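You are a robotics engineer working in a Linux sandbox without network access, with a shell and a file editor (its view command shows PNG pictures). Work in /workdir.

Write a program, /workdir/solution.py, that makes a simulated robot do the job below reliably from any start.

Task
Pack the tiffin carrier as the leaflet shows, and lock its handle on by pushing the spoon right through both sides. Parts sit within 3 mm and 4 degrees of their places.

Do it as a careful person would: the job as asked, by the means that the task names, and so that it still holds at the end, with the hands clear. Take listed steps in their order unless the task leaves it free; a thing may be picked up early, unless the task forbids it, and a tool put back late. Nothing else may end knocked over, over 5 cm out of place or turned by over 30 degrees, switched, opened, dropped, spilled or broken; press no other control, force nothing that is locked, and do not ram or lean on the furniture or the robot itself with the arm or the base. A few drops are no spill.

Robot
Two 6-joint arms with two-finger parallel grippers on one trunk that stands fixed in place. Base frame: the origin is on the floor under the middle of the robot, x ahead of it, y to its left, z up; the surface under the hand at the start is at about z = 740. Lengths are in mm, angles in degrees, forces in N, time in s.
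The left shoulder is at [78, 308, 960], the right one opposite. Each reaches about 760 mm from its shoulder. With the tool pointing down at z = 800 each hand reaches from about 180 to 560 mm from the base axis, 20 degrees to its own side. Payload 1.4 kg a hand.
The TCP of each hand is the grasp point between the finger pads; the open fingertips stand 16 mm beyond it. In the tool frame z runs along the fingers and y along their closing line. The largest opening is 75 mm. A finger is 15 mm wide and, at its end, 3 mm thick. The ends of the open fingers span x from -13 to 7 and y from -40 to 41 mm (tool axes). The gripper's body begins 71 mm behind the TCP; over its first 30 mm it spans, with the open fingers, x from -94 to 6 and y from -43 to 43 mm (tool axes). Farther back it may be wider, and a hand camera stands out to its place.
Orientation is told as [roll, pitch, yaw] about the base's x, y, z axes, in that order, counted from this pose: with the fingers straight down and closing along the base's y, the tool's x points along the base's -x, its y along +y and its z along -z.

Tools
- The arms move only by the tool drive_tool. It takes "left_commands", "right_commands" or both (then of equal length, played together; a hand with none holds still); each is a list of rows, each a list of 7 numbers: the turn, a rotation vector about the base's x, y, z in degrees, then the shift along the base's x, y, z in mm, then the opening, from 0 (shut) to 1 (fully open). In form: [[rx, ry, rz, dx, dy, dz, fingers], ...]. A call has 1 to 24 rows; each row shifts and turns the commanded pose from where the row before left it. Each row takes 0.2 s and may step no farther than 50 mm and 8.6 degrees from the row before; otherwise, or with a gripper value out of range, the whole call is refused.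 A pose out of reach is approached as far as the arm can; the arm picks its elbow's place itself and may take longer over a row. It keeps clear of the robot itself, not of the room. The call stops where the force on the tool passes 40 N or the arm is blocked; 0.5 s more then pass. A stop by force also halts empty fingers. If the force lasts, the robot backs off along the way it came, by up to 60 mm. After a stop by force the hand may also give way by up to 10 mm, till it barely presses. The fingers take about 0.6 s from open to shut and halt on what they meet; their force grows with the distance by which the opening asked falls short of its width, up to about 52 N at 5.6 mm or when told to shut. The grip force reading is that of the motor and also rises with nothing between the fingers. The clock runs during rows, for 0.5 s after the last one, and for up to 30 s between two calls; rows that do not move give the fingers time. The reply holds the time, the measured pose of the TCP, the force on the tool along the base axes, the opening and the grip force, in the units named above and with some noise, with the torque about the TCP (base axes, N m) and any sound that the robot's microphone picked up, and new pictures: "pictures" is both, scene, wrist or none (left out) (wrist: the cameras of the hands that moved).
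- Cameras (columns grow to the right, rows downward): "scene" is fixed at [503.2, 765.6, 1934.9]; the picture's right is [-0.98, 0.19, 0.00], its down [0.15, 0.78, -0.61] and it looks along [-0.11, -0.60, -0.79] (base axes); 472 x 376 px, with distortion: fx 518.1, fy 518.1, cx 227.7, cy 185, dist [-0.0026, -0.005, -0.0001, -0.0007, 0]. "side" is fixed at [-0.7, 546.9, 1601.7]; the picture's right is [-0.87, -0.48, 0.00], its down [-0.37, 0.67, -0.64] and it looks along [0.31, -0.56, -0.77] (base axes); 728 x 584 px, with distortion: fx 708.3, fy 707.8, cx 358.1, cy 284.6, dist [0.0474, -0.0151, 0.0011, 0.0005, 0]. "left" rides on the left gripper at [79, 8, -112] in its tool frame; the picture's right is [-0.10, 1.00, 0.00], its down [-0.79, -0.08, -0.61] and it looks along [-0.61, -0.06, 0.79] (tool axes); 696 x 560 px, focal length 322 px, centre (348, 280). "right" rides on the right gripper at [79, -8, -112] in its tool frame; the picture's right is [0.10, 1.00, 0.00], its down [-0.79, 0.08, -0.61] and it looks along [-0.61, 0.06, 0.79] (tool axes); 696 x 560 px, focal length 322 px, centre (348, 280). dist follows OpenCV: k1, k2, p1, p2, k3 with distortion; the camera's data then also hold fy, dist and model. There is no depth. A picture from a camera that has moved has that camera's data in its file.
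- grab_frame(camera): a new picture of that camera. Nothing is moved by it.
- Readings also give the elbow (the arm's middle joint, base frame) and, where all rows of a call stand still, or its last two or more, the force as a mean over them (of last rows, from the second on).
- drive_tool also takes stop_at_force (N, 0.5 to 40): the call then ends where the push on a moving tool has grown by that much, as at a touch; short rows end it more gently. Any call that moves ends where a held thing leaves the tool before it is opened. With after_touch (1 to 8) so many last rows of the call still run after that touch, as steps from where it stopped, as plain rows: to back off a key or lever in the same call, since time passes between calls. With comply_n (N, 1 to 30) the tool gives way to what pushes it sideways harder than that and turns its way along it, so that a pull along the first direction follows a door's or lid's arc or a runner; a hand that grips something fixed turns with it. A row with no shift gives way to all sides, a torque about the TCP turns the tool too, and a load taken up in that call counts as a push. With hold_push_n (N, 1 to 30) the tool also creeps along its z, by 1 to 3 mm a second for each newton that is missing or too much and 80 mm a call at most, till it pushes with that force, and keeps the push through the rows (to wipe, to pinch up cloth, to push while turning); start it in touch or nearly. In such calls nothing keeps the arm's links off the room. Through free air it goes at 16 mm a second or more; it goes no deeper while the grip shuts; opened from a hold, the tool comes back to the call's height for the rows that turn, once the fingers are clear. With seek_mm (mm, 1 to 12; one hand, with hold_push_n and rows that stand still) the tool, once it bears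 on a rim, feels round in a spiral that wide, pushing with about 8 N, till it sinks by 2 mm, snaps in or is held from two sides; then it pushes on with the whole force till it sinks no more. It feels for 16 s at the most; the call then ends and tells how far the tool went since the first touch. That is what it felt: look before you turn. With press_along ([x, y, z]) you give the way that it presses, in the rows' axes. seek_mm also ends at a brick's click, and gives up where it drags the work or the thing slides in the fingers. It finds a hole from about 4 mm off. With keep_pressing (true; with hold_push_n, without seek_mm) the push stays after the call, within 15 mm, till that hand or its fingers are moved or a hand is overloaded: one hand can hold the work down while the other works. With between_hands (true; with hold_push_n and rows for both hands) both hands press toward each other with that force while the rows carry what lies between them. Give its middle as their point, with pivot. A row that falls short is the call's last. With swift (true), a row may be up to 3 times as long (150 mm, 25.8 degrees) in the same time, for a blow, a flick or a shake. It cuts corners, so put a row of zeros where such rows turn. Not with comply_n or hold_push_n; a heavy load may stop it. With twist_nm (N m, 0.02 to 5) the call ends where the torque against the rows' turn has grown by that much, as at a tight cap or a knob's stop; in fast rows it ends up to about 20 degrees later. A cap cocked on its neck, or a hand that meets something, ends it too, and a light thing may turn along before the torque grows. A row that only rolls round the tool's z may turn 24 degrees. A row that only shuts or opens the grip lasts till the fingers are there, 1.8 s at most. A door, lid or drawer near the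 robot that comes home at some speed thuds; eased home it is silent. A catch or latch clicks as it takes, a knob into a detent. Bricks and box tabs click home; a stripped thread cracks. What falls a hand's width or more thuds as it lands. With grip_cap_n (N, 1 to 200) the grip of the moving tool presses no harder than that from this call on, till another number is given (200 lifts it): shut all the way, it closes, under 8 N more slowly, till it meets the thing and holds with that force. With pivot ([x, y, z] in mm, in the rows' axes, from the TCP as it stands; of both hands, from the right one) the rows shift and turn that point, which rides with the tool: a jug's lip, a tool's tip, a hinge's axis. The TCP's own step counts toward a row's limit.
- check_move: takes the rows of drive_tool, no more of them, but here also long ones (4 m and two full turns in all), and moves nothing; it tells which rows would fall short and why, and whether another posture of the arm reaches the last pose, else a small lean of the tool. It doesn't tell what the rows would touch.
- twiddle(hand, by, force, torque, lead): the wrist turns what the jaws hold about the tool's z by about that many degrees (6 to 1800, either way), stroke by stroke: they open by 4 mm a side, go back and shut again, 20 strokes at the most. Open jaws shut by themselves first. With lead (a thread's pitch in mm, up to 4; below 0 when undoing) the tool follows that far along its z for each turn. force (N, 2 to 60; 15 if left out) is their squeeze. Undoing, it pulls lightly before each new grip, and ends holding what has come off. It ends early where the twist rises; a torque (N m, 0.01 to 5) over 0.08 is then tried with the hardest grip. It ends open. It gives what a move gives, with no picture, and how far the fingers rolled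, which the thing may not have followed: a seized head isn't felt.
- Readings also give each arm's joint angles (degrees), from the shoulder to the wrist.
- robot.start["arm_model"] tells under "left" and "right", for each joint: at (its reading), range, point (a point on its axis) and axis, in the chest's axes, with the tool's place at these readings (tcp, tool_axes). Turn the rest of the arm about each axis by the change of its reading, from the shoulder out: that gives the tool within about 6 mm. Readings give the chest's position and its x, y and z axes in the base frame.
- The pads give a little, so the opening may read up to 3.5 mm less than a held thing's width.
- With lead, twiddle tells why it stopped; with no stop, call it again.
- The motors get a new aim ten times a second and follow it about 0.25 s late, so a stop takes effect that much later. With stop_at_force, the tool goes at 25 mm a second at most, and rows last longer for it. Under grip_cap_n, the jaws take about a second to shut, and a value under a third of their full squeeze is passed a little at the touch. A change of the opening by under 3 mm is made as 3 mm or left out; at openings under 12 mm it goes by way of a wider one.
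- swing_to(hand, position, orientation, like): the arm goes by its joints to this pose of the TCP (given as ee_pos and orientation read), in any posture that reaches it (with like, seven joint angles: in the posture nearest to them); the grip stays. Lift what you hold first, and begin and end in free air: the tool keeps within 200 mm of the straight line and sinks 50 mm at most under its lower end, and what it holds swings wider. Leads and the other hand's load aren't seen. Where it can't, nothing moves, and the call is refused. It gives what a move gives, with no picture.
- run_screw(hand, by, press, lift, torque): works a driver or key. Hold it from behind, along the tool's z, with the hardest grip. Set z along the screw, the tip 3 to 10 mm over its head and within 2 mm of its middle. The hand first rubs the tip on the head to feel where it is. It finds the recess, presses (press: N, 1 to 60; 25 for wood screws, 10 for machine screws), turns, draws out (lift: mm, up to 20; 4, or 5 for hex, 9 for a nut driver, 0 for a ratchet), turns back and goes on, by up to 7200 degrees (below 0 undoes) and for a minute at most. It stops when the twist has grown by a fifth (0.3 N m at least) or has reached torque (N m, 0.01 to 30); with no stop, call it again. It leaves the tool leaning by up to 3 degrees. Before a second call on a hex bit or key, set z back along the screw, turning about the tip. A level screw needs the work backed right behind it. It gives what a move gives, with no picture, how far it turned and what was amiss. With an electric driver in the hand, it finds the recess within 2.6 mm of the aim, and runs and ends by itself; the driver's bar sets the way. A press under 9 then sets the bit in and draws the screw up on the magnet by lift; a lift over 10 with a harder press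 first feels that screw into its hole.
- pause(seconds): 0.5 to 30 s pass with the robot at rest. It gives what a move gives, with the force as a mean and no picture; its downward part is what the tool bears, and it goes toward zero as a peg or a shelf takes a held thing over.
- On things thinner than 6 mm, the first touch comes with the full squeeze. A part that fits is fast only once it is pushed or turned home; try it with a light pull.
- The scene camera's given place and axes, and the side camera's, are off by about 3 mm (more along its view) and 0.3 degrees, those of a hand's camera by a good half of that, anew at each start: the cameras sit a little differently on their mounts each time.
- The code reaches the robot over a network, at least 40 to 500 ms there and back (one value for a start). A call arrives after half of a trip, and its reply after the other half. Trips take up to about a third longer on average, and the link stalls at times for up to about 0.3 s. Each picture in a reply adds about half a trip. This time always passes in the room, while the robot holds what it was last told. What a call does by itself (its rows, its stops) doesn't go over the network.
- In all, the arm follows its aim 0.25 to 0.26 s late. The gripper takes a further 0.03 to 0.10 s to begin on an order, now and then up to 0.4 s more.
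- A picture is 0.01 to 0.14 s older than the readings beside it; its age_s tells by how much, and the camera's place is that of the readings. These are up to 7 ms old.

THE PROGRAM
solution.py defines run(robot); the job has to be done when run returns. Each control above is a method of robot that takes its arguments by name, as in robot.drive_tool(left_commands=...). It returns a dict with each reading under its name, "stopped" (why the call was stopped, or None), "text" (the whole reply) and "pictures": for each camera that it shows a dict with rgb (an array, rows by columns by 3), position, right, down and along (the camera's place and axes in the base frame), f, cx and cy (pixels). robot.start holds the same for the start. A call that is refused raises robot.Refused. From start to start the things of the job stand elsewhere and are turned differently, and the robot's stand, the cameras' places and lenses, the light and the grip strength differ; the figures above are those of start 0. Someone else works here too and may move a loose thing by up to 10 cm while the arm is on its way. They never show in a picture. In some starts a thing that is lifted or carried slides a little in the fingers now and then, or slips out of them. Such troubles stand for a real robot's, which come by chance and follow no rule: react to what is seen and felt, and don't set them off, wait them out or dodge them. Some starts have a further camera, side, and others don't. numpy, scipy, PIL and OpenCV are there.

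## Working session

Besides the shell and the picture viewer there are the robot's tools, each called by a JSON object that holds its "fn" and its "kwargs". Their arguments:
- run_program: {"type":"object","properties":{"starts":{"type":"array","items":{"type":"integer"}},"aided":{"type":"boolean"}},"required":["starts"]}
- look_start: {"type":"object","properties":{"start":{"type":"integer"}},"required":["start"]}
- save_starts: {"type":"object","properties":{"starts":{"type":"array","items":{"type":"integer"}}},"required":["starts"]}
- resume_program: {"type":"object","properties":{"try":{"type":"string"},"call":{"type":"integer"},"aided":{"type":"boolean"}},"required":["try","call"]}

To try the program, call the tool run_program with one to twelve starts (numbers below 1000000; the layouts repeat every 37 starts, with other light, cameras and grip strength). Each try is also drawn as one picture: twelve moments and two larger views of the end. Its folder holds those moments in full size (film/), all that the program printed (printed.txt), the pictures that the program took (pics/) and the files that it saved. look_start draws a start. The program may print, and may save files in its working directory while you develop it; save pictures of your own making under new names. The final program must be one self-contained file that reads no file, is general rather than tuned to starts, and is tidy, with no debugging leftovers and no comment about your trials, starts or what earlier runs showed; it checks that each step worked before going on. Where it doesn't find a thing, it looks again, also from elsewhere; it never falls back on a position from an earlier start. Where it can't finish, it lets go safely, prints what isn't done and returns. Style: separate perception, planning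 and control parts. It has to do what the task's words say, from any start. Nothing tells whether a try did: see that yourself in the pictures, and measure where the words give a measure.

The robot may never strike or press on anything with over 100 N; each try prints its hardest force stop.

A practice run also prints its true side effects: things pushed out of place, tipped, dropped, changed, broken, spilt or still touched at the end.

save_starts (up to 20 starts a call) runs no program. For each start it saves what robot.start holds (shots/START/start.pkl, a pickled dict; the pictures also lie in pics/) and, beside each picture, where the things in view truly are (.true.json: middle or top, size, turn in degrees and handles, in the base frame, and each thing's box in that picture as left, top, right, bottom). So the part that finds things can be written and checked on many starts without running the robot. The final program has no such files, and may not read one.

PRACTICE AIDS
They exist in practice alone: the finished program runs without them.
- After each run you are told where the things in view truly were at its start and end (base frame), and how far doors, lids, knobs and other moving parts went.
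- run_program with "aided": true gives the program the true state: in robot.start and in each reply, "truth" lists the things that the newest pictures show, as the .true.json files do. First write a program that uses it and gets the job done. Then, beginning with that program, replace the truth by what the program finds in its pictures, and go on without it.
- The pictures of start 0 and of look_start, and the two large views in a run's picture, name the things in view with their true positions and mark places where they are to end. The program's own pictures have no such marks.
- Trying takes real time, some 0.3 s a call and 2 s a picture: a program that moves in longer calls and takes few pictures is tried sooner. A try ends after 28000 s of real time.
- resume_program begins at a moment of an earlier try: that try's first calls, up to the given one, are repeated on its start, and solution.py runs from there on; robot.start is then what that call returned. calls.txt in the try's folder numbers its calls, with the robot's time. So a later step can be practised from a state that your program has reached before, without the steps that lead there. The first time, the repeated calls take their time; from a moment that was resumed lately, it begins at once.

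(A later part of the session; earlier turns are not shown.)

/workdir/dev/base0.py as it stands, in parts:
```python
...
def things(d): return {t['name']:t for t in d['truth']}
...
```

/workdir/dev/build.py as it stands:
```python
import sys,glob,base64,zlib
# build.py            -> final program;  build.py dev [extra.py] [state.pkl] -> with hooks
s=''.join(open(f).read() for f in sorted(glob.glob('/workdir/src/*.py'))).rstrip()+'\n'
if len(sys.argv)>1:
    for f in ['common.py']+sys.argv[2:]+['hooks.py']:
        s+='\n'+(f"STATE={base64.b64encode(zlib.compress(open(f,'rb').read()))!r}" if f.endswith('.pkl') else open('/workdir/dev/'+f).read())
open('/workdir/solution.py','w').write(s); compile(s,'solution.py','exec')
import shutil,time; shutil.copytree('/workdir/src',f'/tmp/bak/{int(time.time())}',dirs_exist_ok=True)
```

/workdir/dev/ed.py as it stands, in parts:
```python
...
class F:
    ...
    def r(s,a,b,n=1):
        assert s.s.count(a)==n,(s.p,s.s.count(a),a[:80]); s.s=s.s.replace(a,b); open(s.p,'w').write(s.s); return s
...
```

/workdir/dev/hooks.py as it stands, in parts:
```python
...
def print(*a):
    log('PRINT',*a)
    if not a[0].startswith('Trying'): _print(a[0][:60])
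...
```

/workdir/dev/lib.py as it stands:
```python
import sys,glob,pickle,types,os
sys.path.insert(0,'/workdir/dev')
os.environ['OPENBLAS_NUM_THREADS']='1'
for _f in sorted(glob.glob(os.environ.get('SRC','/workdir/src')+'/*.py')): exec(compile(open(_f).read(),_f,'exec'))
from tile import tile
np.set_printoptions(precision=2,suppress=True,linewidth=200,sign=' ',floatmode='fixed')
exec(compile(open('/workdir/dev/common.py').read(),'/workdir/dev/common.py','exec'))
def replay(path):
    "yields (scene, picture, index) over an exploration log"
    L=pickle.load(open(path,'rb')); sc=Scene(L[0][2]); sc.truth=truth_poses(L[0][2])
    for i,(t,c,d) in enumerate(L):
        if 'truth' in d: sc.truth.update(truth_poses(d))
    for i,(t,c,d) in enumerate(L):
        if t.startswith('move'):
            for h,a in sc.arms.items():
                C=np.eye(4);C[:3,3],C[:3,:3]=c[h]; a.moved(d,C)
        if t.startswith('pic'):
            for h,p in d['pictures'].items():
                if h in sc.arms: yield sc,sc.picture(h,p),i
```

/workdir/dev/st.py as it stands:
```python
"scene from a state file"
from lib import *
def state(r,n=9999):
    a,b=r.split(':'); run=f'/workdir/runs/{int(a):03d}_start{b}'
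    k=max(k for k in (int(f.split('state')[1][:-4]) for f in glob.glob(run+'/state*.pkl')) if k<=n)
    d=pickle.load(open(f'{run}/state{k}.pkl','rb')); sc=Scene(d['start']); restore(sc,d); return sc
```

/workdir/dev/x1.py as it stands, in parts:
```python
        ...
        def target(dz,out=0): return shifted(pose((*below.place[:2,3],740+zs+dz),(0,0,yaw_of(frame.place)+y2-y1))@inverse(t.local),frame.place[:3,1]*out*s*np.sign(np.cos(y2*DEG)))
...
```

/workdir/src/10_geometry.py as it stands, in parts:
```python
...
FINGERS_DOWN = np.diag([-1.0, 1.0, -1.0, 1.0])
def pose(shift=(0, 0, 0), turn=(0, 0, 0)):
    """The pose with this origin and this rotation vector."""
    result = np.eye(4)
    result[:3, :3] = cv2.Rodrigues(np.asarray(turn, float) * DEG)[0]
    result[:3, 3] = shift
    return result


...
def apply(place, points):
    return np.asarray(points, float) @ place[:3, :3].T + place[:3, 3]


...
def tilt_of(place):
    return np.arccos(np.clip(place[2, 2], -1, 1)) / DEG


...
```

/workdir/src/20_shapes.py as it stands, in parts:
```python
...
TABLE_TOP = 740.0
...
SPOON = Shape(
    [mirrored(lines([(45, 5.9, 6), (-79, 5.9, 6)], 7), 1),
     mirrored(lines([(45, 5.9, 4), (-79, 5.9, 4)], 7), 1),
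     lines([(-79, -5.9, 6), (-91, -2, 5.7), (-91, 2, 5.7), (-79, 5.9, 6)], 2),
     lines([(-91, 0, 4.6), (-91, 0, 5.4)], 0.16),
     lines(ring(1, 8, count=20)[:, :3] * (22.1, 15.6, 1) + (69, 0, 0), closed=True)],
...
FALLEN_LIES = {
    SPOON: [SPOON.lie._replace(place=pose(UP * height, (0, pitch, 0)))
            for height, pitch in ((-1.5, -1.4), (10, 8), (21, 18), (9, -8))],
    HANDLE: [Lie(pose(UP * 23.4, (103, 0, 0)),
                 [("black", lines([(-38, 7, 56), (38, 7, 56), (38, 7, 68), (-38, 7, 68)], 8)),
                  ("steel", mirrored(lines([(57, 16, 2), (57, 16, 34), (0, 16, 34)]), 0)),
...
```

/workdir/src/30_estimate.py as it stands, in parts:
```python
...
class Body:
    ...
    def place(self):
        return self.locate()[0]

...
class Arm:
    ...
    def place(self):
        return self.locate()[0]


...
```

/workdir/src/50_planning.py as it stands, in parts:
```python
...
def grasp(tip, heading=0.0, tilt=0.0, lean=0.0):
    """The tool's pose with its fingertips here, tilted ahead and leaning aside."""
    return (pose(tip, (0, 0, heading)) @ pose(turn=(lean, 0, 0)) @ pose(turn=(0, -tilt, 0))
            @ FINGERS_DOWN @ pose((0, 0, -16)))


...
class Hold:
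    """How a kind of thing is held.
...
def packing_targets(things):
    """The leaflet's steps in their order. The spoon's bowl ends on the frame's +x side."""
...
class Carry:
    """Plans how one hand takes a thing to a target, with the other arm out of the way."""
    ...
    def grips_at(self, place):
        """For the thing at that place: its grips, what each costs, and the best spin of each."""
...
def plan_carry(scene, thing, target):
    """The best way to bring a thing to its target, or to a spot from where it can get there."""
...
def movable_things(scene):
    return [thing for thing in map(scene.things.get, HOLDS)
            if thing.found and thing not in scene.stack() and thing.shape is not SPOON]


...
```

```bash
cd /workdir && cat src/30_estimate* src/40_vision*
```

```text
# =============================================================================
# Perception: the estimate of where the arms and the things are
# =============================================================================


class Belief:
    """A Kalman filter's state: the arms' errors and small corrections to all poses."""

    def __init__(self):
        self.mean, self.covariance, self.bodies = np.zeros(0), np.zeros((0, 0)), []

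    def add(self, mean, deviations):
        start = len(self.mean)
        self.mean = np.r_[self.mean, mean]
        self.covariance = block_diag(self.covariance, np.diag(np.square(deviations)))
        return slice(start, len(self.mean))

    def fade(self, part, kept, deviations):
        """Keeps that share of what is known of some entries, and adds new doubt."""
        self.mean[part] *= kept
        self.covariance[part] *= kept
        self.covariance[:, part] *= kept
        self.covariance[part, part] += np.diag(np.square(deviations))

    def update(self, measure, common_noise=0.0, rounds=3):
        """Takes in a measurement of a pose.

        measure() gives, for the present mean, the misses, their weights, their slopes
        by a twist of the pose, and that twist's slopes by the state. The common noise is
        the covariance of a false twist that all the misses share.
        """
        before = self.mean
        for _ in range(rounds):
            misses, weights, slopes, jacobian = measure()
            information = slopes.T @ (weights[:, None] * slopes)
            shared = self.covariance @ jacobian.T
            gain = shared @ np.linalg.inv(np.eye(6) + information @ (jacobian @ shared + common_noise))
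            misses = misses + slopes @ jacobian @ (self.mean - before)
            self.mean = before + gain @ slopes.T @ (weights * misses)
        covariance = self.covariance - gain @ information @ shared.T
        self.covariance = (covariance + covariance.T) / 2
        for body in self.bodies:
            body.local = body.local @ twisted(self.mean[body.part])
            self.mean[body.part] = 0

    def saved(self):
        return self.mean.copy(), self.covariance.copy(), [body.local for body in self.bodies]

    def restore(self, saved):
        self.mean, self.covariance = saved[0].copy(), saved[1].copy()
        for body, local in zip(self.bodies, saved[2]):
            body.local = local


class Body:
    """Something with an estimated pose, on its own or riding on a parent."""

    def __init__(self, belief, local, deviations, parent=None):
        self.belief, self.local, self.parent = belief, local, parent
        self.part = belief.add(np.zeros(6), deviations)
        belief.bodies.append(self)

    def locate(self):
        """The pose, and the slopes of its twist (base axes) by the state."""
        place, jacobian = self.parent_located()
        place = place @ self.local @ twisted(self.belief.mean[self.part])
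        jacobian[:, self.part] = adjoint(place)
        return place, jacobian

    def parent_located(self):
        if self.parent:
            return self.parent.locate()
        return np.eye(4), np.zeros((6, len(self.belief.mean)))

    @property
    def place(self):
        return self.locate()[0]

    def seen_from(self, other):
        """The pose in the other's axes, and the slopes of its own twist by the state."""
        (place, jacobian), (base, base_jacobian) = self.locate(), other.locate()
        return inverse(base) @ place, adjoint(inverse(place)) @ (jacobian - base_jacobian)

    def attach(self, parent):
        """Changes the parent and keeps the pose, with all that is known of it."""
        belief, (place, jacobian) = self.belief, self.locate()
        self.parent = parent
        base, base_jacobian = self.parent_located()
        self.local = inverse(base) @ place
        change = np.eye(len(belief.mean))
        change[self.part] = adjoint(inverse(place)) @ (jacobian - base_jacobian)
        belief.covariance = change @ belief.covariance @ change.T

    def doubt(self, deviations, about=None):
        """Allows for a motion of this size, in its own axes or in those of a given pose."""
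        motion = adjoint(np.eye(4) if about is None else inverse(self.place) @ about) * deviations
        self.belief.covariance[self.part, self.part] += motion @ motion.T

    def turn(self, turn):
        """Turns its own axes, with all that is known of it."""
        self.local = self.local @ turn
        change, covariance = adjoint(inverse(turn)), self.belief.covariance
        covariance[self.part] = change @ covariance[self.part]
        covariance[:, self.part] = covariance[:, self.part] @ change.T

    def restart(self, local, deviations, parent=None):
        self.parent, self.local = parent, local
        self.belief.fade(self.part, 0, deviations)


class Thing(Body):
    """A thing of the job. It is missing while it does not show where it was last found."""

    def __init__(self, belief, name):
        super().__init__(belief, np.eye(4), np.zeros(6))
        self.name, self.shape, self.found, self.missing = name, SHAPES[name], False, True

    def lose(self):
        self.attach(None)
        self.missing = True

    @property
    def holder(self):
        """The side whose hand holds it or what it stands in, if any."""
        return self.parent.side if isinstance(self.parent, Arm) else self.parent and self.parent.holder


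class Arm:
    """Where a hand truly is: its joints have offsets, bend under load and have play."""

    WANDER = np.array([0.10, 0.10, 0.12, 0.15, 0.12, 0.12])

    def __init__(self, belief, side, start):
        self.belief, self.side = belief, side
        self.chain = Chain(start["arm_model"][side], np.array(start["chest position"]))
        self.offset = belief.add(np.zeros(6), [1.6, 1.2, 1.5, 3.5, 2.5, 4.0])
        self.flex = belief.add([0, 0.05, 0.3, 0.3, 0.1, 0.1], [0, 0.08, 0.15, 0.25, 0.25, 0.3])
        self.play = belief.add([-0.15, -0.04, -0.06, -0.06, -0.05, -0.06], [0.06] * 6)
        self.wander = belief.add(np.zeros(6), self.WANDER)
        self.shoulder = Body(belief, pose(self.chain.points[0]), spread(0.3, 0.1, 10, 10))
        self.load, self.load_at = 0.0, np.zeros(3)
        self.joints = self.command = self.chain.solve(read_pose(start, side)[None])[0][0]
        self.read(start)
        self.mount = inverse(read_pose(start, side)) @ camera_pose(start["pictures"][side])
        self.camera = Body(belief, self.mount, spread(0.2, 0.2, 1.5, 2.0), self)

    def read(self, reply):
        self.opening = reply[self.side + "_gripper_width"]
        self.stands_at(read_pose(reply, self.side))

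    def stands_at(self, reading):
        """Takes in the tool's pose as the motors tell it."""
        before, self.joints = self.joints, self.chain.solve(reading[None])[0][0]
        self.torques = self.chain.weight_torques(self.joints, self.load, self.load_at)
        self.pull = np.tanh((self.command - self.joints) / 0.15)
        travel = np.linalg.norm(self.joints - before)
        kept = np.exp(-travel / 40 - min(travel, 0.5) / 5)
        self.belief.fade(self.wander, kept, self.WANDER * np.sqrt(1 - kept ** 2))

    def joint_errors(self, torques, pull=0.0):
        mean = self.belief.mean
        return (mean[self.offset] + mean[self.flex] * torques + mean[self.play] * pull
                + mean[self.wander])

    @property
    def base(self):
        return self.shoulder.place @ pose(-self.chain.points[0])

    def true_joints(self, tools):
        return self.chain.solve(inverse(self.base) @ tools, self.joint_errors(self.torques))

    def readings_at(self, tools):
        """What the joints read when the tool truly is at these poses."""
        return np.array([
            joints - self.joint_errors(self.chain.weight_torques(
                joints - self.joint_errors(self.torques), self.load, self.load_at))
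            for joints in self.true_joints(tools)[0]])

    def locate(self):
        base, jacobian = self.shoulder.locate()
        base = base @ pose(-self.chain.points[0])
        tool, points, axes = self.chain.forward(
            self.joints + self.joint_errors(self.torques, self.pull))
        twists = adjoint(base) @ np.c_[axes, np.cross(points, axes)].T * DEG
        jacobian[:, self.offset] = jacobian[:, self.wander] = twists
        jacobian[:, self.flex] = twists * self.torques
        jacobian[:, self.play] = twists * self.pull
        return base @ tool, jacobian

    @property
    def place(self):
        return self.locate()[0]


def read_pose(reply, side):
    turn = Rotation.from_euler("xyz", reply[side + "_orientation"], degrees=True)
    return pose(reply[side + "_ee_pos"], turn.as_rotvec() / DEG) @ FINGERS_DOWN


def told_pose(place):
    """A tool pose in the form in which the robot tells and takes it."""
    angles = Rotation.from_matrix((place @ FINGERS_DOWN)[:3, :3]).as_euler("xyz", degrees=True)
    return {"position": place[:3, 3].tolist(), "orientation": angles.tolist()}


def camera_pose(data):
    axes = np.array([data["right"], data["down"], data["along"]]).T
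    return pose(data["position"], turn_of(axes))


# =============================================================================
# Perception: finding things in the hand cameras' pictures
# =============================================================================


# Bounds on log(red / green), log(blue / green) and log(green), counted from the table's colour.
COLOURS = {"table": ((-0.45, -0.1, -1.2), (0.13, 0.3, 0.6)),
           "yellow": ((0.3, -2.0, -1.2), (0.85, -0.55, 0.9)),
           "green": ((-0.25, -0.9, -1.4), (0.28, -0.11, 0.25)),
           "red": ((0.62, -0.55, -1.8), (2.0, 0.3, 0.1)),
           "wood": ((0.38, -0.52, -1.0), (0.7, -0.17, 0.4)),
           "steel": ((0.14, -0.13, -0.5), (0.4, 0.2, 2.0)),
           "black": ((0.08, -0.2, -3.0), (0.5, 0.25, -0.3))}
LANDMARKS = ["rice tin", "spinach tin", "bean tin", "lid", "pickle cup"]
LIKELY, SURE = 0.3, 0.6
LEVEL = 0.02
# How far a thing may shift in the fingers unnoticed, as a twist of the tool.
SLIDE = np.array([2 * DEG, 6 * DEG, 3 * DEG, 3, 0.2, 3])
# Under these merits, a held thing is also sought sunk by so many mm or swung by so many degrees.
MISHAPS = [(0.75, 0, 0), (0.6, 8, 0), (0.55, 16, 0)] + [(0.3, 0, turn) for turn in (-18, 18, -36, 36)]
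KEPT_PICTURES = 7
GRID_STEP = 3
TABLE_GRID = np.moveaxis(np.mgrid[120:900:GRID_STEP, -660:460:GRID_STEP, 0:1], 0, -1)[:, :, 0]
TABLE_GRID = TABLE_GRID + UP * TABLE_TOP


def sample(image, pixels):
    pixels = pixels.astype(np.float32)
    return cv2.remap(image, pixels[..., 0], pixels[..., 1], cv2.INTER_LINEAR,
                     borderMode=cv2.BORDER_REPLICATE)


class Picture:
    """One picture of a hand camera, with a mask of where its own gripper is not."""

    def __init__(self, arm, data, screens):
        self.arm, self.camera, self.screens = arm, arm.camera, screens
        self.rgb = np.asarray(data["rgb"])
        self.focal, self.centre = data["f"], np.array([data["cx"], data["cy"]]) - 0.5
        self.tones = cv2.GaussianBlur(np.sqrt(self.rgb.astype(np.float32) / 255), (0, 0), 0.7)
        free = np.ones(self.rgb.shape[:2], np.uint8)
        for solid in finger_solids(round(arm.opening)) + HAND_SOLIDS[:1]:
            pixels = self.project(apply(inverse(self.camera.local), solid.corners))
            cv2.fillConvexPoly(free, cv2.convexHull(pixels.astype(np.int32)), 0)
        free[[0, -1]] = free[:, [0, -1]] = 0
        self.free = cv2.erode(free, np.ones((11, 11), np.uint8))

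    def project(self, points):
        """The pixels of points that are given in the camera's axes."""
        return points[..., :2] / np.maximum(points[..., 2:], 1.0) * self.focal + self.centre

    def values(self, image, points):
        """What an image holds where these points (base frame) show."""
        pixels = self.project(apply(inverse(self.camera.place), points))
        pixels = np.rint(pixels.clip(0, np.array(self.free.shape[::-1]) - 1)).astype(int)
        return image[pixels[..., 1], pixels[..., 0]]

    def shows(self, points):
        return self.values(self.free, points) > 0

    def colours(self):
        """A mask for each colour; the table's own colour makes up for the light."""
        red, green, blue = cv2.split(np.log(cv2.GaussianBlur(self.rgb, (0, 0), 1.0) + np.float32(8)))
        shades = cv2.merge([red - green, blue - green, green])
        seen = self.values(shades, TABLE_GRID[::5, ::5])[self.shows(TABLE_GRID[::5, ::5])]
        table = np.array([-0.26, -0.04, 4.7])
        for width in (0.14, 0.08):
            like = seen[abs(seen - table)[:, :2].max(axis=1) < width]
            table = np.median(like, axis=0) if len(like) > 30 else table
        masks = {name: cv2.inRange(shades, table + low, table + high) > 0
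                 for name, (low, high) in COLOURS.items()}
        return {**masks, **{"no " + name: ~mask for name, mask in masks.items()}}

    def outline_pixels(self, place, samples):
        """The pixels and normals of outline samples, for a place in the camera's axes."""
        pixels = self.project(apply(place, samples[:, :3]))
        ahead = self.project(apply(place, samples[:, :3] + samples[:, 3:6])) - pixels
        return pixels, unit(ahead[:, ::-1] * [1, -1])

    def outline_strength(self, place, samples):
        """How strong the edges are close to an outline at that place (base frame)."""
        pixels, normals = self.outline_pixels(inverse(self.camera.place) @ place, samples)
        strengths = self.edge_strengths(pixels, normals, np.arange(-2.0, 3), samples[:, 6])
        shown = self.shows(apply(place, samples[:, :3]))
        return np.mean((np.minimum(strengths.max(axis=1), 0.1) - 0.03) * shown)

    def pixel_slopes(self, place, points, normals):
        """How far a twist of a thing at that place moves its points along these normals."""
        seen = apply(place, points)
        depth = seen[:, 2:]
        along = np.c_[normals, -(normals * seen[:, :2] / depth).sum(axis=1)] * self.focal / depth
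        along = along @ place[:3, :3]
        return np.c_[np.cross(points, along), along]

    def edge_strengths(self, pixels, normals, offsets, ridges):
        """How well a step in colour, or a bright ridge, shows across each outline sample."""
        normals = normals[:, None]
        places = pixels[:, None] + offsets[:, None] * normals
        along = normals[..., ::-1] * [1.2, -1.2]

        def tones(shift):
            return sum(sample(self.tones, places + shift * normals + k * along)
                       for k in (-1, 0, 1)) / 3

        steps = np.linalg.norm(tones(0.8) - tones(-0.8), axis=-1)
        if not ridges.any():
            return steps
        width = (ridges / 2 + 1.2)[:, None, None]
        middle, inside, outside = (tones(shift).min(axis=-1) for shift in (0, width, -width))
        crests = middle - (inside + outside) / 2 - 0.2 * abs(inside - outside)
        return np.where(ridges[:, None] > 0, 1.5 * np.maximum(crests, 0), steps)
< truncated lines 324-436 >
...e) for name in SHAPES}
        # Of the frame's two like ends, the one towards the right shoulder counts as +x.
        self.things["frame"].local = yawed(-120)
        self.viewpoints = itertools.cycle(
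            [Body(self.belief, np.eye(4), np.zeros(6)) for _ in range(KEPT_PICTURES)])
        self.table = np.array([TABLE_GRID[0, 0, :2], TABLE_GRID[-1, -1, :2]])

    def saved(self):
        return self.belief.saved(), [(thing.found, thing.missing) for thing in self.things.values()]

    def restore(self, saved):
        self.belief.restore(saved[0])
        for thing, flags in zip(self.things.values(), saved[1]):
            thing.found, thing.missing = flags

    def stack(self, base=None):
        """A thing, by default the frame, and all that has been packed into it, from the bottom up."""
        base = base or self.things["frame"]
        return [base] + sorted((thing for thing in self.things.values() if thing.parent is base),
                               key=lambda part: part.local[2, 3])

    def top_of(self, thing):
        """The highest large part that has been packed into a thing, or else the thing itself."""
        return [thing, *(part for part in self.stack(thing) if part.shape.radius > 25)][-1]

    def gripped(self, thing, arm, grip):
        """Notes that the fingers have shut on a thing, and so have centred it between them."""
        point = thing.shape.patches[0][1].mean(axis=0) if thing.shape.symmetry == 0 else grip[:3, 3]

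        def measure():
            place, jacobian = thing.seen_from(arm)
            miss = apply(inverse(grip), point) - apply(place, point)
            slopes = np.r_[np.cross(point, place[1, :3]), place[1, :3]]
            return miss[1:2], np.array([0.4 ** -2]), slopes[None], jacobian

        thing.attach(arm)
        thing.doubt([1.2 * DEG, 1.2 * DEG, 2 * DEG, 1, 3, 0.3],
                    about=pose(arm.place[:3, 3], UP * yaw_of(arm.place)))
        self.belief.update(measure)

    def dropped(self, thing):
        """Notes that a thing has left the fingers; till it is found, it counts as standing below."""
        thing.restart(pose((*thing.place[:2, 3], TABLE_TOP), UP * yaw_of(thing.place)),
                      spread(LEVEL, 15, 10, 0.2))
        thing.missing = True

    def settled(self, thing, height=0.0):
        """Notes that a thing stands level, at that height over the table."""
        def measure():
            place, jacobian = thing.locate()
            misses = np.array([-place[2, 1], place[2, 0], TABLE_TOP + height - place[2, 3]])
            return (misses, spread(LEVEL, 0, 0, 0.2)[[0, 1, 5]] ** -2, np.eye(6)[[0, 1, 5]],
                    adjoint(inverse(place)) @ jacobian)

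        self.belief.update(measure)

    def picture(self, side, data):
        self.arms[side].stands_at(camera_pose(data) @ inverse(self.arms[side].mount))
        screens = [(arm.place, finger_solids(round(arm.opening)) + HAND_SOLIDS + CAMERA_SOLIDS, 3)
                   for arm in self.arms.values() if arm.side != side]
        return Picture(self.arms[side], data, screens)

    def keep(self, picture):
        """Leaves the picture's viewpoint in the filter, for use after the arm has moved on."""
        viewpoint = next(self.viewpoints)
        viewpoint.restart(np.eye(4), np.zeros(6), picture.camera)
        viewpoint.attach(None)
        picture.camera = viewpoint

    def visible(self, picture, points, owner):
        """Which of these points (base frame) of a thing the picture shows."""
        shown = picture.shows(points)
        shown[shown] = self.unhidden(picture.camera.place[:3, 3], points[shown], owner, picture.screens)
        return shown

    def unhidden(self, eye, points, owner, screens=()):
        """Which of these points of a thing no thing or further screen hides from the eye."""
        shown = np.ones(len(points), bool)
        things = [(thing.place, thing.shape.solids, -0.5 if thing is owner else 0.5)
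                  for thing in self.things.values() if thing.found or thing is owner]
        for place, solids, margin in [*things, *screens, (np.eye(4), TRUNK_SOLIDS, 5)]:
            to_local = inverse(place)
            local_eye, local = apply(to_local, eye), apply(to_local, points)
            for solid in solids:
                if shown.any():
                    shown[shown] = ~solid.hides(local_eye, local[shown], margin)
        return shown

    def shown_outline(self, picture, parts):
        """The outline samples of these parts that a picture shows, in the axes of the first."""
        outlines = [moved(part.shape.outline, part.place) for part in parts]
        return moved(np.vstack([outline[self.visible(picture, outline[:, :3], part)]
                                for outline, part in zip(outlines, parts)]), inverse(parts[0].place))

    def fit(self, picture, thing, *riders):
        """Corrects the estimate by a thing's outline; gives its support, or None if unseen.

        With its riders' outlines too, the fit is a rough one that leaves doubt for those to come.
        """
        for attempt in range(3):
            samples = self.shown_outline(picture, [thing, *riders])
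            if len(samples) < 18:
                return None
            before = self.belief.covariance
            match = OutlineMatch(picture, thing, samples, self.random)
            self.belief.update(match.measure, match.common_noise)
            done = match.doubt < 3 or attempt == 2
            if riders or not done:
                self.belief.covariance += (before - self.belief.covariance) * min(2.5 / match.doubt, 1) ** 2
            if done:
                return match.support()

    def colour_match(self, picture, thing):
        """How well a thing's main colour shows where it is thought to be; None if it is hidden."""
        colour, points = thing.shape.patches[0]
        points = apply(thing.place, points)
        shown = self.visible(picture, points, thing)
        return picture.values(picture.colours[colour], points[shown]).mean() if shown.mean() > 0.3 else None

    def lacks_colour(self, picture, thing):
        share = self.colour_match(picture, thing)
        return share is not None and share < 0.2

    def track(self, picture, thing, *riders):
        """Looks for a thing where it is thought to be; gives the match's merit, if it shows."""
        start = self.belief.saved()
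        merit = self.fit(picture, thing, *riders)
        if merit is not None and not (thing.parent or riders):
            colours = self.colour_match(picture, thing)
            merit *= 0.9 if colours is None else min(1, 0.7 + 0.6 * colours)
        if (merit or 0) < LIKELY:
            self.belief.restore(start)
        return merit

    def suppose_moved(self, thing, sink, swing):
        if thing.holder:
            tool = self.arms[thing.holder].place
            thing.local = pose(UP * 8 - sink * tool[2, :3], (0, swing, 0)) @ pose(UP * -8) @ thing.local
            thing.doubt(SLIDE, about=tool)
        else:
            thing.doubt(spread(0, 5, 6, 0), about=pose(thing.place[:3, 3]))

    def follow(self, picture, thing):
        """Tracks a thing and what is in it; it may have been pushed, or moved in the fingers."""
        start, parts = self.belief.saved(), self.stack(thing)
        merit = self.track(picture, *parts)
        for poor, sink, swing in MISHAPS if thing.holder else MISHAPS[:1]:
            if merit is not None and merit < poor:
                best, count = self.belief.saved(), len(self.shown_outline(picture, parts))
                self.belief.restore(start)
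                self.suppose_moved(thing, sink, swing)
                if_moved = self.track(picture, *parts) or 0
                if if_moved > max(merit, LIKELY) + 1.3 / math.sqrt(count + 1):
                    merit = if_moved
                else:
                    self.belief.restore(best)
        return {part.name: self.track(picture, part) if parts[1:] else merit for part in parts}

    def observe(self, picture):
        """Tracks all known things: the round ones first, and of them the nearest."""
        eye, merits = picture.camera.place[:3, 3], {}
        known = [thing for thing in self.things.values()
                 if thing.found and not isinstance(thing.parent, Thing)]
        for thing in sorted(known, key=lambda thing: (self.top_of(thing).shape.symmetry,
                                                      math.dist(thing.place[:3, 3], eye))):
            merits.update(self.follow(picture, thing))
            top = self.top_of(thing)
            merit = max(merits[part.name] or 0 for part in (thing, top))
            if merit >= SURE or thing.holder:
                thing.missing = False
            elif 0 < merit < LIKELY and self.lacks_colour(picture, top):
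                thing.missing = True
        return merits

    def sight(self, picture, thing, place):
        """Corrects the estimate so that the thing shows about where that place does now."""
        key = np.tile(thing.shape.patches[0][1].mean(axis=0), (2, 1))
        target = picture.project(apply(inverse(picture.camera.place) @ place, key[0]))

        def measure():
            seen, jacobian = thing.seen_from(picture.camera)
            noise = np.hypot(2, 3 * picture.focal / seen[2, 3])
            return (target - picture.project(apply(seen, key[0])), np.full(2, noise ** -2),
                    picture.pixel_slopes(seen, key, np.eye(2)), jacobian)

        self.belief.update(measure)

    def chances(self, thing):
        """Over the table's grid, how likely a thing is to be there, and to stand there on its own."""
        spots = TABLE_GRID[..., :2]
        chances = ((spots > self.table[0] - 10) & (spots < self.table[1] + 10)).all(axis=-1) * 1.0
        if thing.found:
            chances /= 1 + (np.linalg.norm(spots - thing.place[:2, 3], axis=-1) / 250) ** 2
        free = chances.copy()
        for other in self.things.values():
            if not (other.missing or other is thing or other.parent):
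                free *= (np.linalg.norm(spots - other.place[:2, 3], axis=-1)
                         > other.shape.radius + thing.shape.radius - 15)
        return chances, free

    def guesses(self, pictures, thing, anyhow):
        """Likely poses of a thing's top part, each with how far it may be tilted and raised."""
        top, (anywhere, free) = self.top_of(thing), self.chances(thing)
        usual, rise = top.shape.lie, (top.place - thing.place)[2, 3]
        guesses = [(place, LEVEL) for place in likely_places(pictures, usual, rise, free, 4)]
        if anyhow and thing.shape is not FRAME:
            fallen = FALLEN_LIES.get(thing.shape, [])
            guesses += [(place, 2.5) for lie in fallen
                        for place in likely_places(pictures, lie, 0, free, 3)]
            guesses += [(place @ pose(turn=lean), 7) for lie in [usual, *fallen[:1]]
                        for rise in (12, 35) for place in likely_places(pictures, lie, rise, anywhere, 2)
                        for lean in ring(14, 0, count=5)[:, :3]]
        return guesses

    def search(self, pictures, thing, anyhow=False):
        """Looks for a thing all over the table; gives the weight of evidence found.

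        With anyhow, it may also have fallen over or have come to rest on something else.
        """
        start, best, evidence = self.belief.saved(), None, 0.15
        top, last = self.top_of(thing), thing.place
        rise = top.place[2, 3] - last[2, 3]
        for place, sway in self.guesses(pictures, thing, anyhow):
            points = apply(place, top.shape.patches[0][1])
            views = sorted(pictures, reverse=True, key=lambda picture: (
                picture.shows(points).mean() ** 2 / math.dist(picture.camera.place[:3, 3], points[0])))
            if thing.missing:
                thing.restart(shifted(place, -rise * UP), np.zeros(6))
                thing.doubt(spread(sway, 3, 60, sway + 0.2), about=pose(thing.place[:3, 3]))
            self.sight(views[0], top, place)
            if thing.shape is FRAME:
                self.fit(views[0], top)
                self.turn_uprights(views, thing, yaw_of(last))
            merits = [self.track(picture, part) for picture in views for part in {top: 0, thing: 0}]
            total = sum(merit - LIKELY - sway / 80 for merit in merits if merit is not None)
            if total > evidence:
                best, evidence = self.belief.saved(), total
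            self.belief.restore(start)
        if not best:
            return 0
        self.belief.restore(best)
        thing.found, thing.missing = True, False
        return evidence

    @staticmethod
    def turn_uprights(pictures, frame, last_yaw):
        """Turns the frame about its round base till its uprights lie on edges."""
        places = [pose(frame.place[:3, 3], UP * (last_yaw + turn)) for turn in range(-90, 90, 2)]
        frame.restart(max(places, key=lambda place: sum(
            picture.outline_strength(place, mirrored(UPRIGHT, 0)) for picture in pictures)),
            spread(LEVEL, 3, 3, 0.2))

    def take_bearings(self, picture):
        """Tracks all things in a wide view; if few of them match, the arm's errors are found anew."""
        start = self.saved()
        merits = np.array([merit for merit in self.observe(picture).values() if merit is not None])
        if (merits > 0.45).sum() <= len(merits) / 2:
            self.restore(start)
            self.calibrate(picture)
            self.observe(picture)
        for name in LANDMARKS:
            if not self.things[name].found:
                self.search([picture], self.things[name])
        self.keep(picture)

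    def calibrate(self, picture):
        """Finds the bulk of an arm's errors from the plainest things on the table."""
        start, trials = self.saved(), [(0, self.saved())]
        doubts = self.belief.covariance.copy()
        things = [thing for thing in map(self.things.get, LANDMARKS) if not thing.parent]
        for first in range(len(things)):
            evidence = sum(self.search([picture], thing) for thing in things[first:] + things[:first])
            trials.append((evidence, self.saved()))
            self.restore(start)
        self.restore(max(trials, key=lambda trial: trial[0])[1])
        self.belief.covariance += 0.03 * doubts
        for thing in things:
            thing.doubt(spread(0, 0, 1.5, 0))

    def measure_table(self, pictures):
        """Finds the table's bounds; walls stand at its far and right edges."""
        seen = cv2.morphologyEx(np.uint8(colour_map(pictures, "table", 0) > 0.5),
                                cv2.MORPH_OPEN, np.ones((7, 7)))
        _, _, boxes, _ = cv2.connectedComponentsWithStats(seen)
        j, i, columns, rows, _ = max(boxes[1:], key=lambda box: box[4])
        self.table = np.array([TABLE_GRID[i, j, :2], TABLE_GRID[i + rows - 1, j + columns - 1, :2]])
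```

```bash
cd /workdir && cat > /tmp/e.py <<'E'
import sys; sys.path.insert(0,'/workdir/dev')
from ed import *
f=F('50')
f.r('''SPOON_HOLD = Hold([(((tilt - 24) / 8) ** 2 + (lean / 4) ** 2 + (skew / 5) ** 2,
                    grasp((69, 0, 7 - abs(lean) / 8), 180 + skew, tilt, lean) @ pose((3, 0, 6)))
                   for skew in (-35, -20, -10, -5, 0, 5, 10, 20, 35) for tilt in (8, 16, 24, 32, 40)
                   for lean in (-16, -11, -6, 0, 6, 11, 16)], 31, 0.03, [(0, np.eye(4))])''',
'''SPOON_HOLD = Hold(
    [(((tilt - 24) / 8) ** 2 + (lean / 4) ** 2 + (skew / 5) ** 2 + (6 - depth) ** 2,
      grasp((69, 0, 7 - abs(lean) / 8), 180 + skew, tilt, lean) @ pose((3, 0, depth)))
     for skew in (-35, -20, -10, -5, 0, 5, 10, 20, 35) for tilt in (8, 16, 24, 32, 40)
     for lean, depth in [(0, 1), (0, 3), *((lean, 6) for lean in (-16, -11, -6, 0, 6, 11, 16))]],
    31, 0.03, [(0, np.eye(4))])''')
f.r('''    for other in sorted(movable_things(scene),
                        key=lambda other: math.dist(other.place[:3, 3], thing.place[:3, 3]))[:5]:''',
'''    others = [other for other in movable_things(scene) if other is not thing]
    for other in sorted(others, key=lambda other: math.dist(other.place[:3, 3], thing.place[:3, 3]))[:5]:''')
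E
cat dev/ed.py; python3 /tmp/e.py && python3 dev/build.py dev && cat > /tmp/a.py <<'E'
import sys; sys.path.insert(0,'/workdir/dev')
from st import *
import time
np.set_printoptions(precision=1,suppress=True,linewidth=200)
sc=state('24:106',445)
sp=sc.things['spoon']
t=time.time()
tg=packing_targets(sc.things)['spoon']
p=plan_carry(sc,sp,tg); print(p.cost,p.side,p.target.offset,p.yaw,time.time()-t, apply(sp.place@p.grip,(0,0,16)), tilt_of(sp.place@p.grip@FINGERS_DOWN))
base=sp.local
for lie in FALLEN_LIES[SPOON]:
  for dz in (0,-1.5):
    sp.local=pose((430,-330,740+dz),(0,0,-120))@lie.place
    g,c,s=Carry(sc,'right',sp).grips_at(sp.place); i=c.argmin()
    print(lie.place[2,3],dz,c[i],apply(g[i],(0,0,16)))
E
python3 /tmp/a.py
```

```text
import glob
class F:
    "checked edits of a source file"
    def __init__(s,k): s.p=(glob.glob(f'/workdir/src/{k}*') or glob.glob(f'/workdir/dev/{k}.py'))[0]; s.s=open(s.p).read()
    def r(s,a,b,n=1):
        assert s.s.count(a)==n,(s.p,s.s.count(a),a[:80]); s.s=s.s.replace(a,b); open(s.p,'w').write(s.s); return s
    def cut(s,a,b,new):
        assert s.s.count(a)==1,(s.p,s.s.count(a),a); i=s.s.index(a); j=s.s.index(b,i+1) if b else len(s.s); s.s=s.s[:i]+new+s.s[j:]; open(s.p,'w').write(s.s); return s
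62.13452895737767 right (17, 0, 187.0) 0 0.47962188720703125 [ 535.4 -304.3  745.1] 24.088402764228263
-1.5 0 22.911853205882444 [71.6 -0.0  3.6]
-1.5 -1.5 38.23371404460548 [71.8 -0.0  5.6]
10.0 0 43.48653253149271 [71.8 -0.2  5.6]
10.0 -1.5 46.39396851791402 [71.8 -0.2  5.6]
21.0 0 inf [71.3 -1.6  5.6]
21.0 -1.5 inf [71.3 -1.6  5.6]
9.0 0 5.732345452466802 [70.2 -0.0  0.4]
9.0 -1.5 5.854270628176194 [70.2 -0.0  0.4]
```

```bash
cd /workdir && cat > /tmp/e.py <<'E'
import sys; sys.path.insert(0,'/workdir/dev')
from ed import *
f=F('50')
f.r('[(0, 1), (0, 3), *(','[(0, 2), (0, 4), *(')
f.r('''        gaps = np.minimum(points[..., 2] - TABLE_TOP,''','''        gaps = np.minimum(points[..., 2] - TABLE_TOP + BRUSH,''')
f.r('''NESTING_PLAY = 1.2
''','''NESTING_PLAY = 1.2
# The margin round the hand may sink this far into the table, so that the fingertips can brush it.
BRUSH = 2.5
''')
E
python3 /tmp/e.py && python3 dev/build.py dev && python3 /tmp/a.py; cat dev/x5.py; cat dev/build.py
```

```text
46.66290035043828 right (17, 0, 187.0) 0 0.3100001811981201 [ 535.5 -303.2  744.1] 32.00366830317494
-1.5 0 14.736494149763761 [71.1 -0.0  0.6]
-1.5 -1.5 17.886378625416306 [71.4 -0.0  2.6]
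10.0 0 22.44697146291579 [71.4 -0.2  2.6]
10.0 -1.5 34.22213006211132 [71.7 -0.2  4.6]
21.0 0 inf [71.2 -1.5  4.6]
21.0 -1.5 inf [71.2 -1.5  4.6]
9.0 0 5.557951265620257 [70.2 -0.0  0.4]
9.0 -1.5 5.651558947070546 [70.2 -0.0  0.4]
def run(robot):
    job=resumed(robot)
    if globals().get('SWING'):
      for h in job.hands.values():
        a=h.arm; G=a.place; h.rattle(G); h.rattle(G)
        c=a.command; h.play([c+[1,1,1,1,1,1]]); a.command=c; h.rattle(G)
        T=a.chain.forward(a.joints)[0]; j=a.joints.copy()
        try:
            d=robot.swing_to(hand=h.side,position=T[:3,3].tolist(),orientation=Rotation.from_matrix((T@FINGERS_DOWN)[:3,:3]).as_euler('xyz',degrees=True).tolist(),like=np.insert(j,2,0).tolist())
            a.command=j; a.read(d); log('SWING',a.joints-j,d['time'],d['text'][:150].replace('\n',' '),a.opening)
        except robot.Refused as e: log('REFUSED',e)
        h.rattle(G); h.rattle(G)
    try:
        for n in job.targets:
            if job.things[n].parent is not job.frame: job.pack(job.things[n])
    except Trouble as e: print(str(e))
    job.clear_away()
import sys,glob,base64,zlib
# build.py            -> final program;  build.py dev [extra.py] [state.pkl] -> with hooks
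s=''.join(open(f).read() for f in sorted(glob.glob('/workdir/src/*.py'))).rstrip()+'\n'
if len(sys.argv)>1:
    for f in ['common.py']+sys.argv[2:]+['hooks.py']:
        s+='\n'+(f"STATE={base64.b64encode(zlib.compress(open(f,'rb').read()))!r}" if f.endswith('.pkl') else open('/workdir/dev/'+f).read())
open('/workdir/solution.py','w').write(s); compile(s,'solution.py','exec')
import shutil,time; shutil.copytree('/workdir/src',f'/tmp/bak/{int(time.time())}',dirs_exist_ok=True)
```

```bash
cd /workdir && python3 dev/build.py dev x5.py runs/024_start106/state445.pkl && sed -n 443,448p runs/024_start106/calls.txt | cut -c1-120
```

```text
443 1051.7 s drive_tool
444 1053.9 s drive_tool
445 1054.3 s grab_frame
446 1059.7 s drive_tool
447 1063.0 s drive_tool
```

{"fn": "resume_program", "kwargs": {"try": "024_start106", "call": 445, "aided": true}}

```text
start 106: the program ran to its end; ended at 1485 s after 167 calls; force stops 0; side effects: none; picture: runs/025_start106/film.png
truly, at the start (base frame, mm): tiffin frame middle [420.0, -167.0, 846.0], turned 86.0 degrees; rice tin middle [282.0, 155.0, 762.0], turned -142.0 degrees; spinach tin middle [258.0, -252.0, 762.0], turned 166.0 degrees; bean tin middle [447.0, 25.0, 762.0], turned -87.0 degrees; empty tin middle [534.0, -406.0, 762.0], turned 107.0 degrees; curd cup middle [405.0, -300.0, 753.0], turned -13.0 degrees; pickle cup middle [232.0, -128.0, 753.0], turned 72.0 degrees; tiffin lid middle [294.0, -12.0, 753.0], turned -56.0 degrees; tiffin handle middle [506.0, 164.0, 774.0], turned 159.0 degrees; locking spoon middle [522.0, -211.0, 760.0], turned -87.0 degrees; spoon rest middle [522.0, -199.0, 750.0], turned -87.0 degrees; tiffin leaflet middle [666.0, -103.0, 873.0], turned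 -90.0 degrees
truly, at the end (base frame, mm): tiffin frame middle [393.0, -118.0, 846.0], turned 90.0 degrees; rice tin middle [392.0, -118.0, 770.0], turned -112.0 degrees; spinach tin middle [393.0, -118.0, 809.0], turned -14.0 degrees; bean tin middle [393.0, -118.0, 848.0], turned -93.0 degrees; empty tin middle [393.0, -117.0, 887.0], turned -119.0 degrees; curd cup middle [393.0, -94.0, 885.0], turned 75.0 degrees; pickle cup middle [393.0, -142.0, 885.0], turned 103.0 degrees; tiffin lid middle [393.0, -117.0, 917.0], turned -110.0 degrees; tiffin handle middle [393.0, -117.0, 954.0], turned 90.0 degrees; locking spoon middle [393.0, -135.0, 931.0], turned -90.0 degrees; spoon rest middle [523.0, -198.0, 750.0], turned -87.0 degrees
```

```bash
cd /workdir && grep -E "PRINT|DONE|PLAN" runs/025_start106/log.txt | cut -c1-120; for s in 113 92 112 107; do echo == $s; grep -E "PRINT|DONE|SITS False" runs/024_start$s/log.txt | cut -c1-130 | tr '\n' ';' | sed 's/Trying again: //g; s/  */ /g'; echo; done
```

```text
  0 PLAN spoon right 47 direct yaw 0 tilt 16 way [ 150    0    0] cpu 0.4
 22 PLAN spoon right 22 direct yaw 0 tilt 15 way [ 150    0    0] cpu 0.0
 49 PRINT Trying again: the spoon sticks in the slot.
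 50 PLAN spoon right 16 direct yaw 0 tilt 19 way [ 150    0    0] cpu 0.0
 69 PRINT Trying again: the spoon sticks in the slot.
 84 PLAN spoon right 30 direct yaw 0 tilt 17 way [ 150    0    0] cpu 0.2
 96 PLAN spoon right 19 direct yaw 0 tilt 17 way [ 150    0    0] cpu 0.0
165 DONE spoon t 1476.9
== 113
 73 DONE rice tin t 158.4;115 SITS False [-0.2 2.3 0.1] spinac est [-0.2 2.3 69.1] tilt 0.0 true [ 0.1 1.4 69.0] tilt 0 z [ 47.0 91.0] fr [443.0, -9;147 DONE spinach tin t 317.2;188 DONE bean tin t 406.6;191 PRINT the empty tin is not where it was.;236 DONE empty tin t 510.3;271 SITS False [ 0.9 1.6 0.0] pickle est [ 24.9 1.6 145.0] tilt 0.0 true [ 25.0 0.5 145.0] tilt 0 z [ 132.0 158.0] fr;308 SITS False [ 0.6 2.4 0.1] pickle est [ 24.6 2.4 145.1] tilt 0.0 true [ 24.4 1.3 145.0] tilt 0 z [ 132.0 158.0] fr;342 DONE pickle cup t 766.3;382 SITS False [-0.6 2.3 0.1] curd c est [-24.6 2.3 145.1] tilt 0.0 true [-24.0 1.5 145.0] tilt 0 z [ 132.0 158.0] fr [444.;415 DONE curd cup t 939.4;462 DONE lid t 1048.6;559 DONE handle t 1295.3;650 SITS False [-4.6 2.2 0.4] spoon est [ 12.4 2.2 191.4] tilt 0.0 true [ 13.0 1.3 192.0] tilt 1 z [ 187.0 197.0] yaw;677 DONE spoon t 1562.5;677 PRINT The carrier is packed and its handle is locked on.;
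== 92
 31 PRINT the right hand lost its hold.; 81 DONE rice tin t 171.9;126 DONE spinach tin t 261.8;139 PRINT the left hand lost its hold.;173 DONE bean tin t 338.9;186 PRINT the right hand lost its hold.;224 DONE empty tin t 430.3;260 SITS False [-0.9 1.5 0.1] pickle est [ 22.6 1.2 145.1] tilt 0.0 true [ 23.0 0.8 145.0] tilt 0 z [ 132.0 158.0] fr;291 DONE pickle cup t 576.2;334 SITS False [-1.5 1.5 0.3] curd c est [-25.8 1.3 145.3] tilt 0.0 true [-25.0 0.1 145.0] tilt 0 z [ 132.0 158.0] fr [400.;364 DONE curd cup t 742.1;406 DONE lid t 822.4;474 DONE handle t 954.0;551 SITS False [-2.6 1.0 0.3] spoon est [ 14.4 1.0 191.3] tilt 0.0 true [ 14.0 1.2 191.0] tilt 0 z [ 187.0 195.0] yaw;578 SITS False [ 3.4 -0.1 0.2] spoon est [ 20.4 -0.1 191.2] tilt 0.0 true [ 18.0 0.3 191.0] tilt 0 z [ 187.0 195.0] yaw -0;612 DONE spoon t 1236.9;612 PRINT The carrier is packed and its handle is locked on.;
== 112
 75 DONE rice tin t 143.8;114 DONE spinach tin t 214.0;145 DONE bean tin t 265.6;149 PRINT the empty tin is not where it was.;190 SITS False [-2.4 1.2 -0.0] empty est [ -2.4 1.2 147.0] tilt 0.0 true [ -1.3 1.5 147.0] tilt 0 z [ 125.0 169.0] fr [433.;217 DONE empty tin t 394.1;275 DONE pickle cup t 508.6;314 SITS False [-2.5 0.1 -0.0] curd c est [-26.5 0.1 145.0] tilt 0.0 true [-25.5 0.4 145.0] tilt 0 z [ 132.0 158.0] fr [433.;345 DONE curd cup t 655.9;387 DONE lid t 739.6;486 DONE handle t 929.7;564 SITS False [-1.3 1.1 0.1] spoon est [ 15.7 1.1 191.1] tilt 0.0 true [ 15.7 1.7 191.0] tilt 0 z [ 187.0 195.0] yaw;595 DONE spoon t 1146.1;595 PRINT The carrier is packed and its handle is locked on.;
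== 107
 51 PRINT the frame is not where it was.; 83 DONE rice tin t 165.9;144 DONE spinach tin t 287.8;186 SITS False [ 3.4 2.5 3.4] bean t est [ 1.9 -0.2 111.2] tilt 8.2 true [ 1.9 2.3 110.0] tilt 9 z [ 79.0 140.0] fr [4;213 DONE bean tin t 444.4;243 DONE empty tin t 495.5;294 DONE pickle cup t 603.6;325 DONE curd cup t 671.3;372 DONE lid t 789.3;420 DONE handle t 891.0;503 SITS False [-1.5 1.2 0.2] spoon est [ 15.5 1.2 191.2] tilt 0.0 true [ 16.9 1.5 191.0] tilt 0 z [ 187.0 195.0] yaw;527 SITS False [-1.6 1.0 0.1] spoon est [ 15.4 1.0 191.1] tilt 0.0 true [ 16.3 0.7 191.0] tilt 0 z [ 187.0 195.0] yaw;554 SITS False [-1.9 1.1 0.1] spoon est [ 15.1 1.1 191.1] tilt 0.0 true [ 15.5 1.4 191.0] tilt 0 z [ 187.0 195.0] yaw;580 DONE spoon t 1253.3;580 PRINT The carrier is packed and its handle is locked on.;
```

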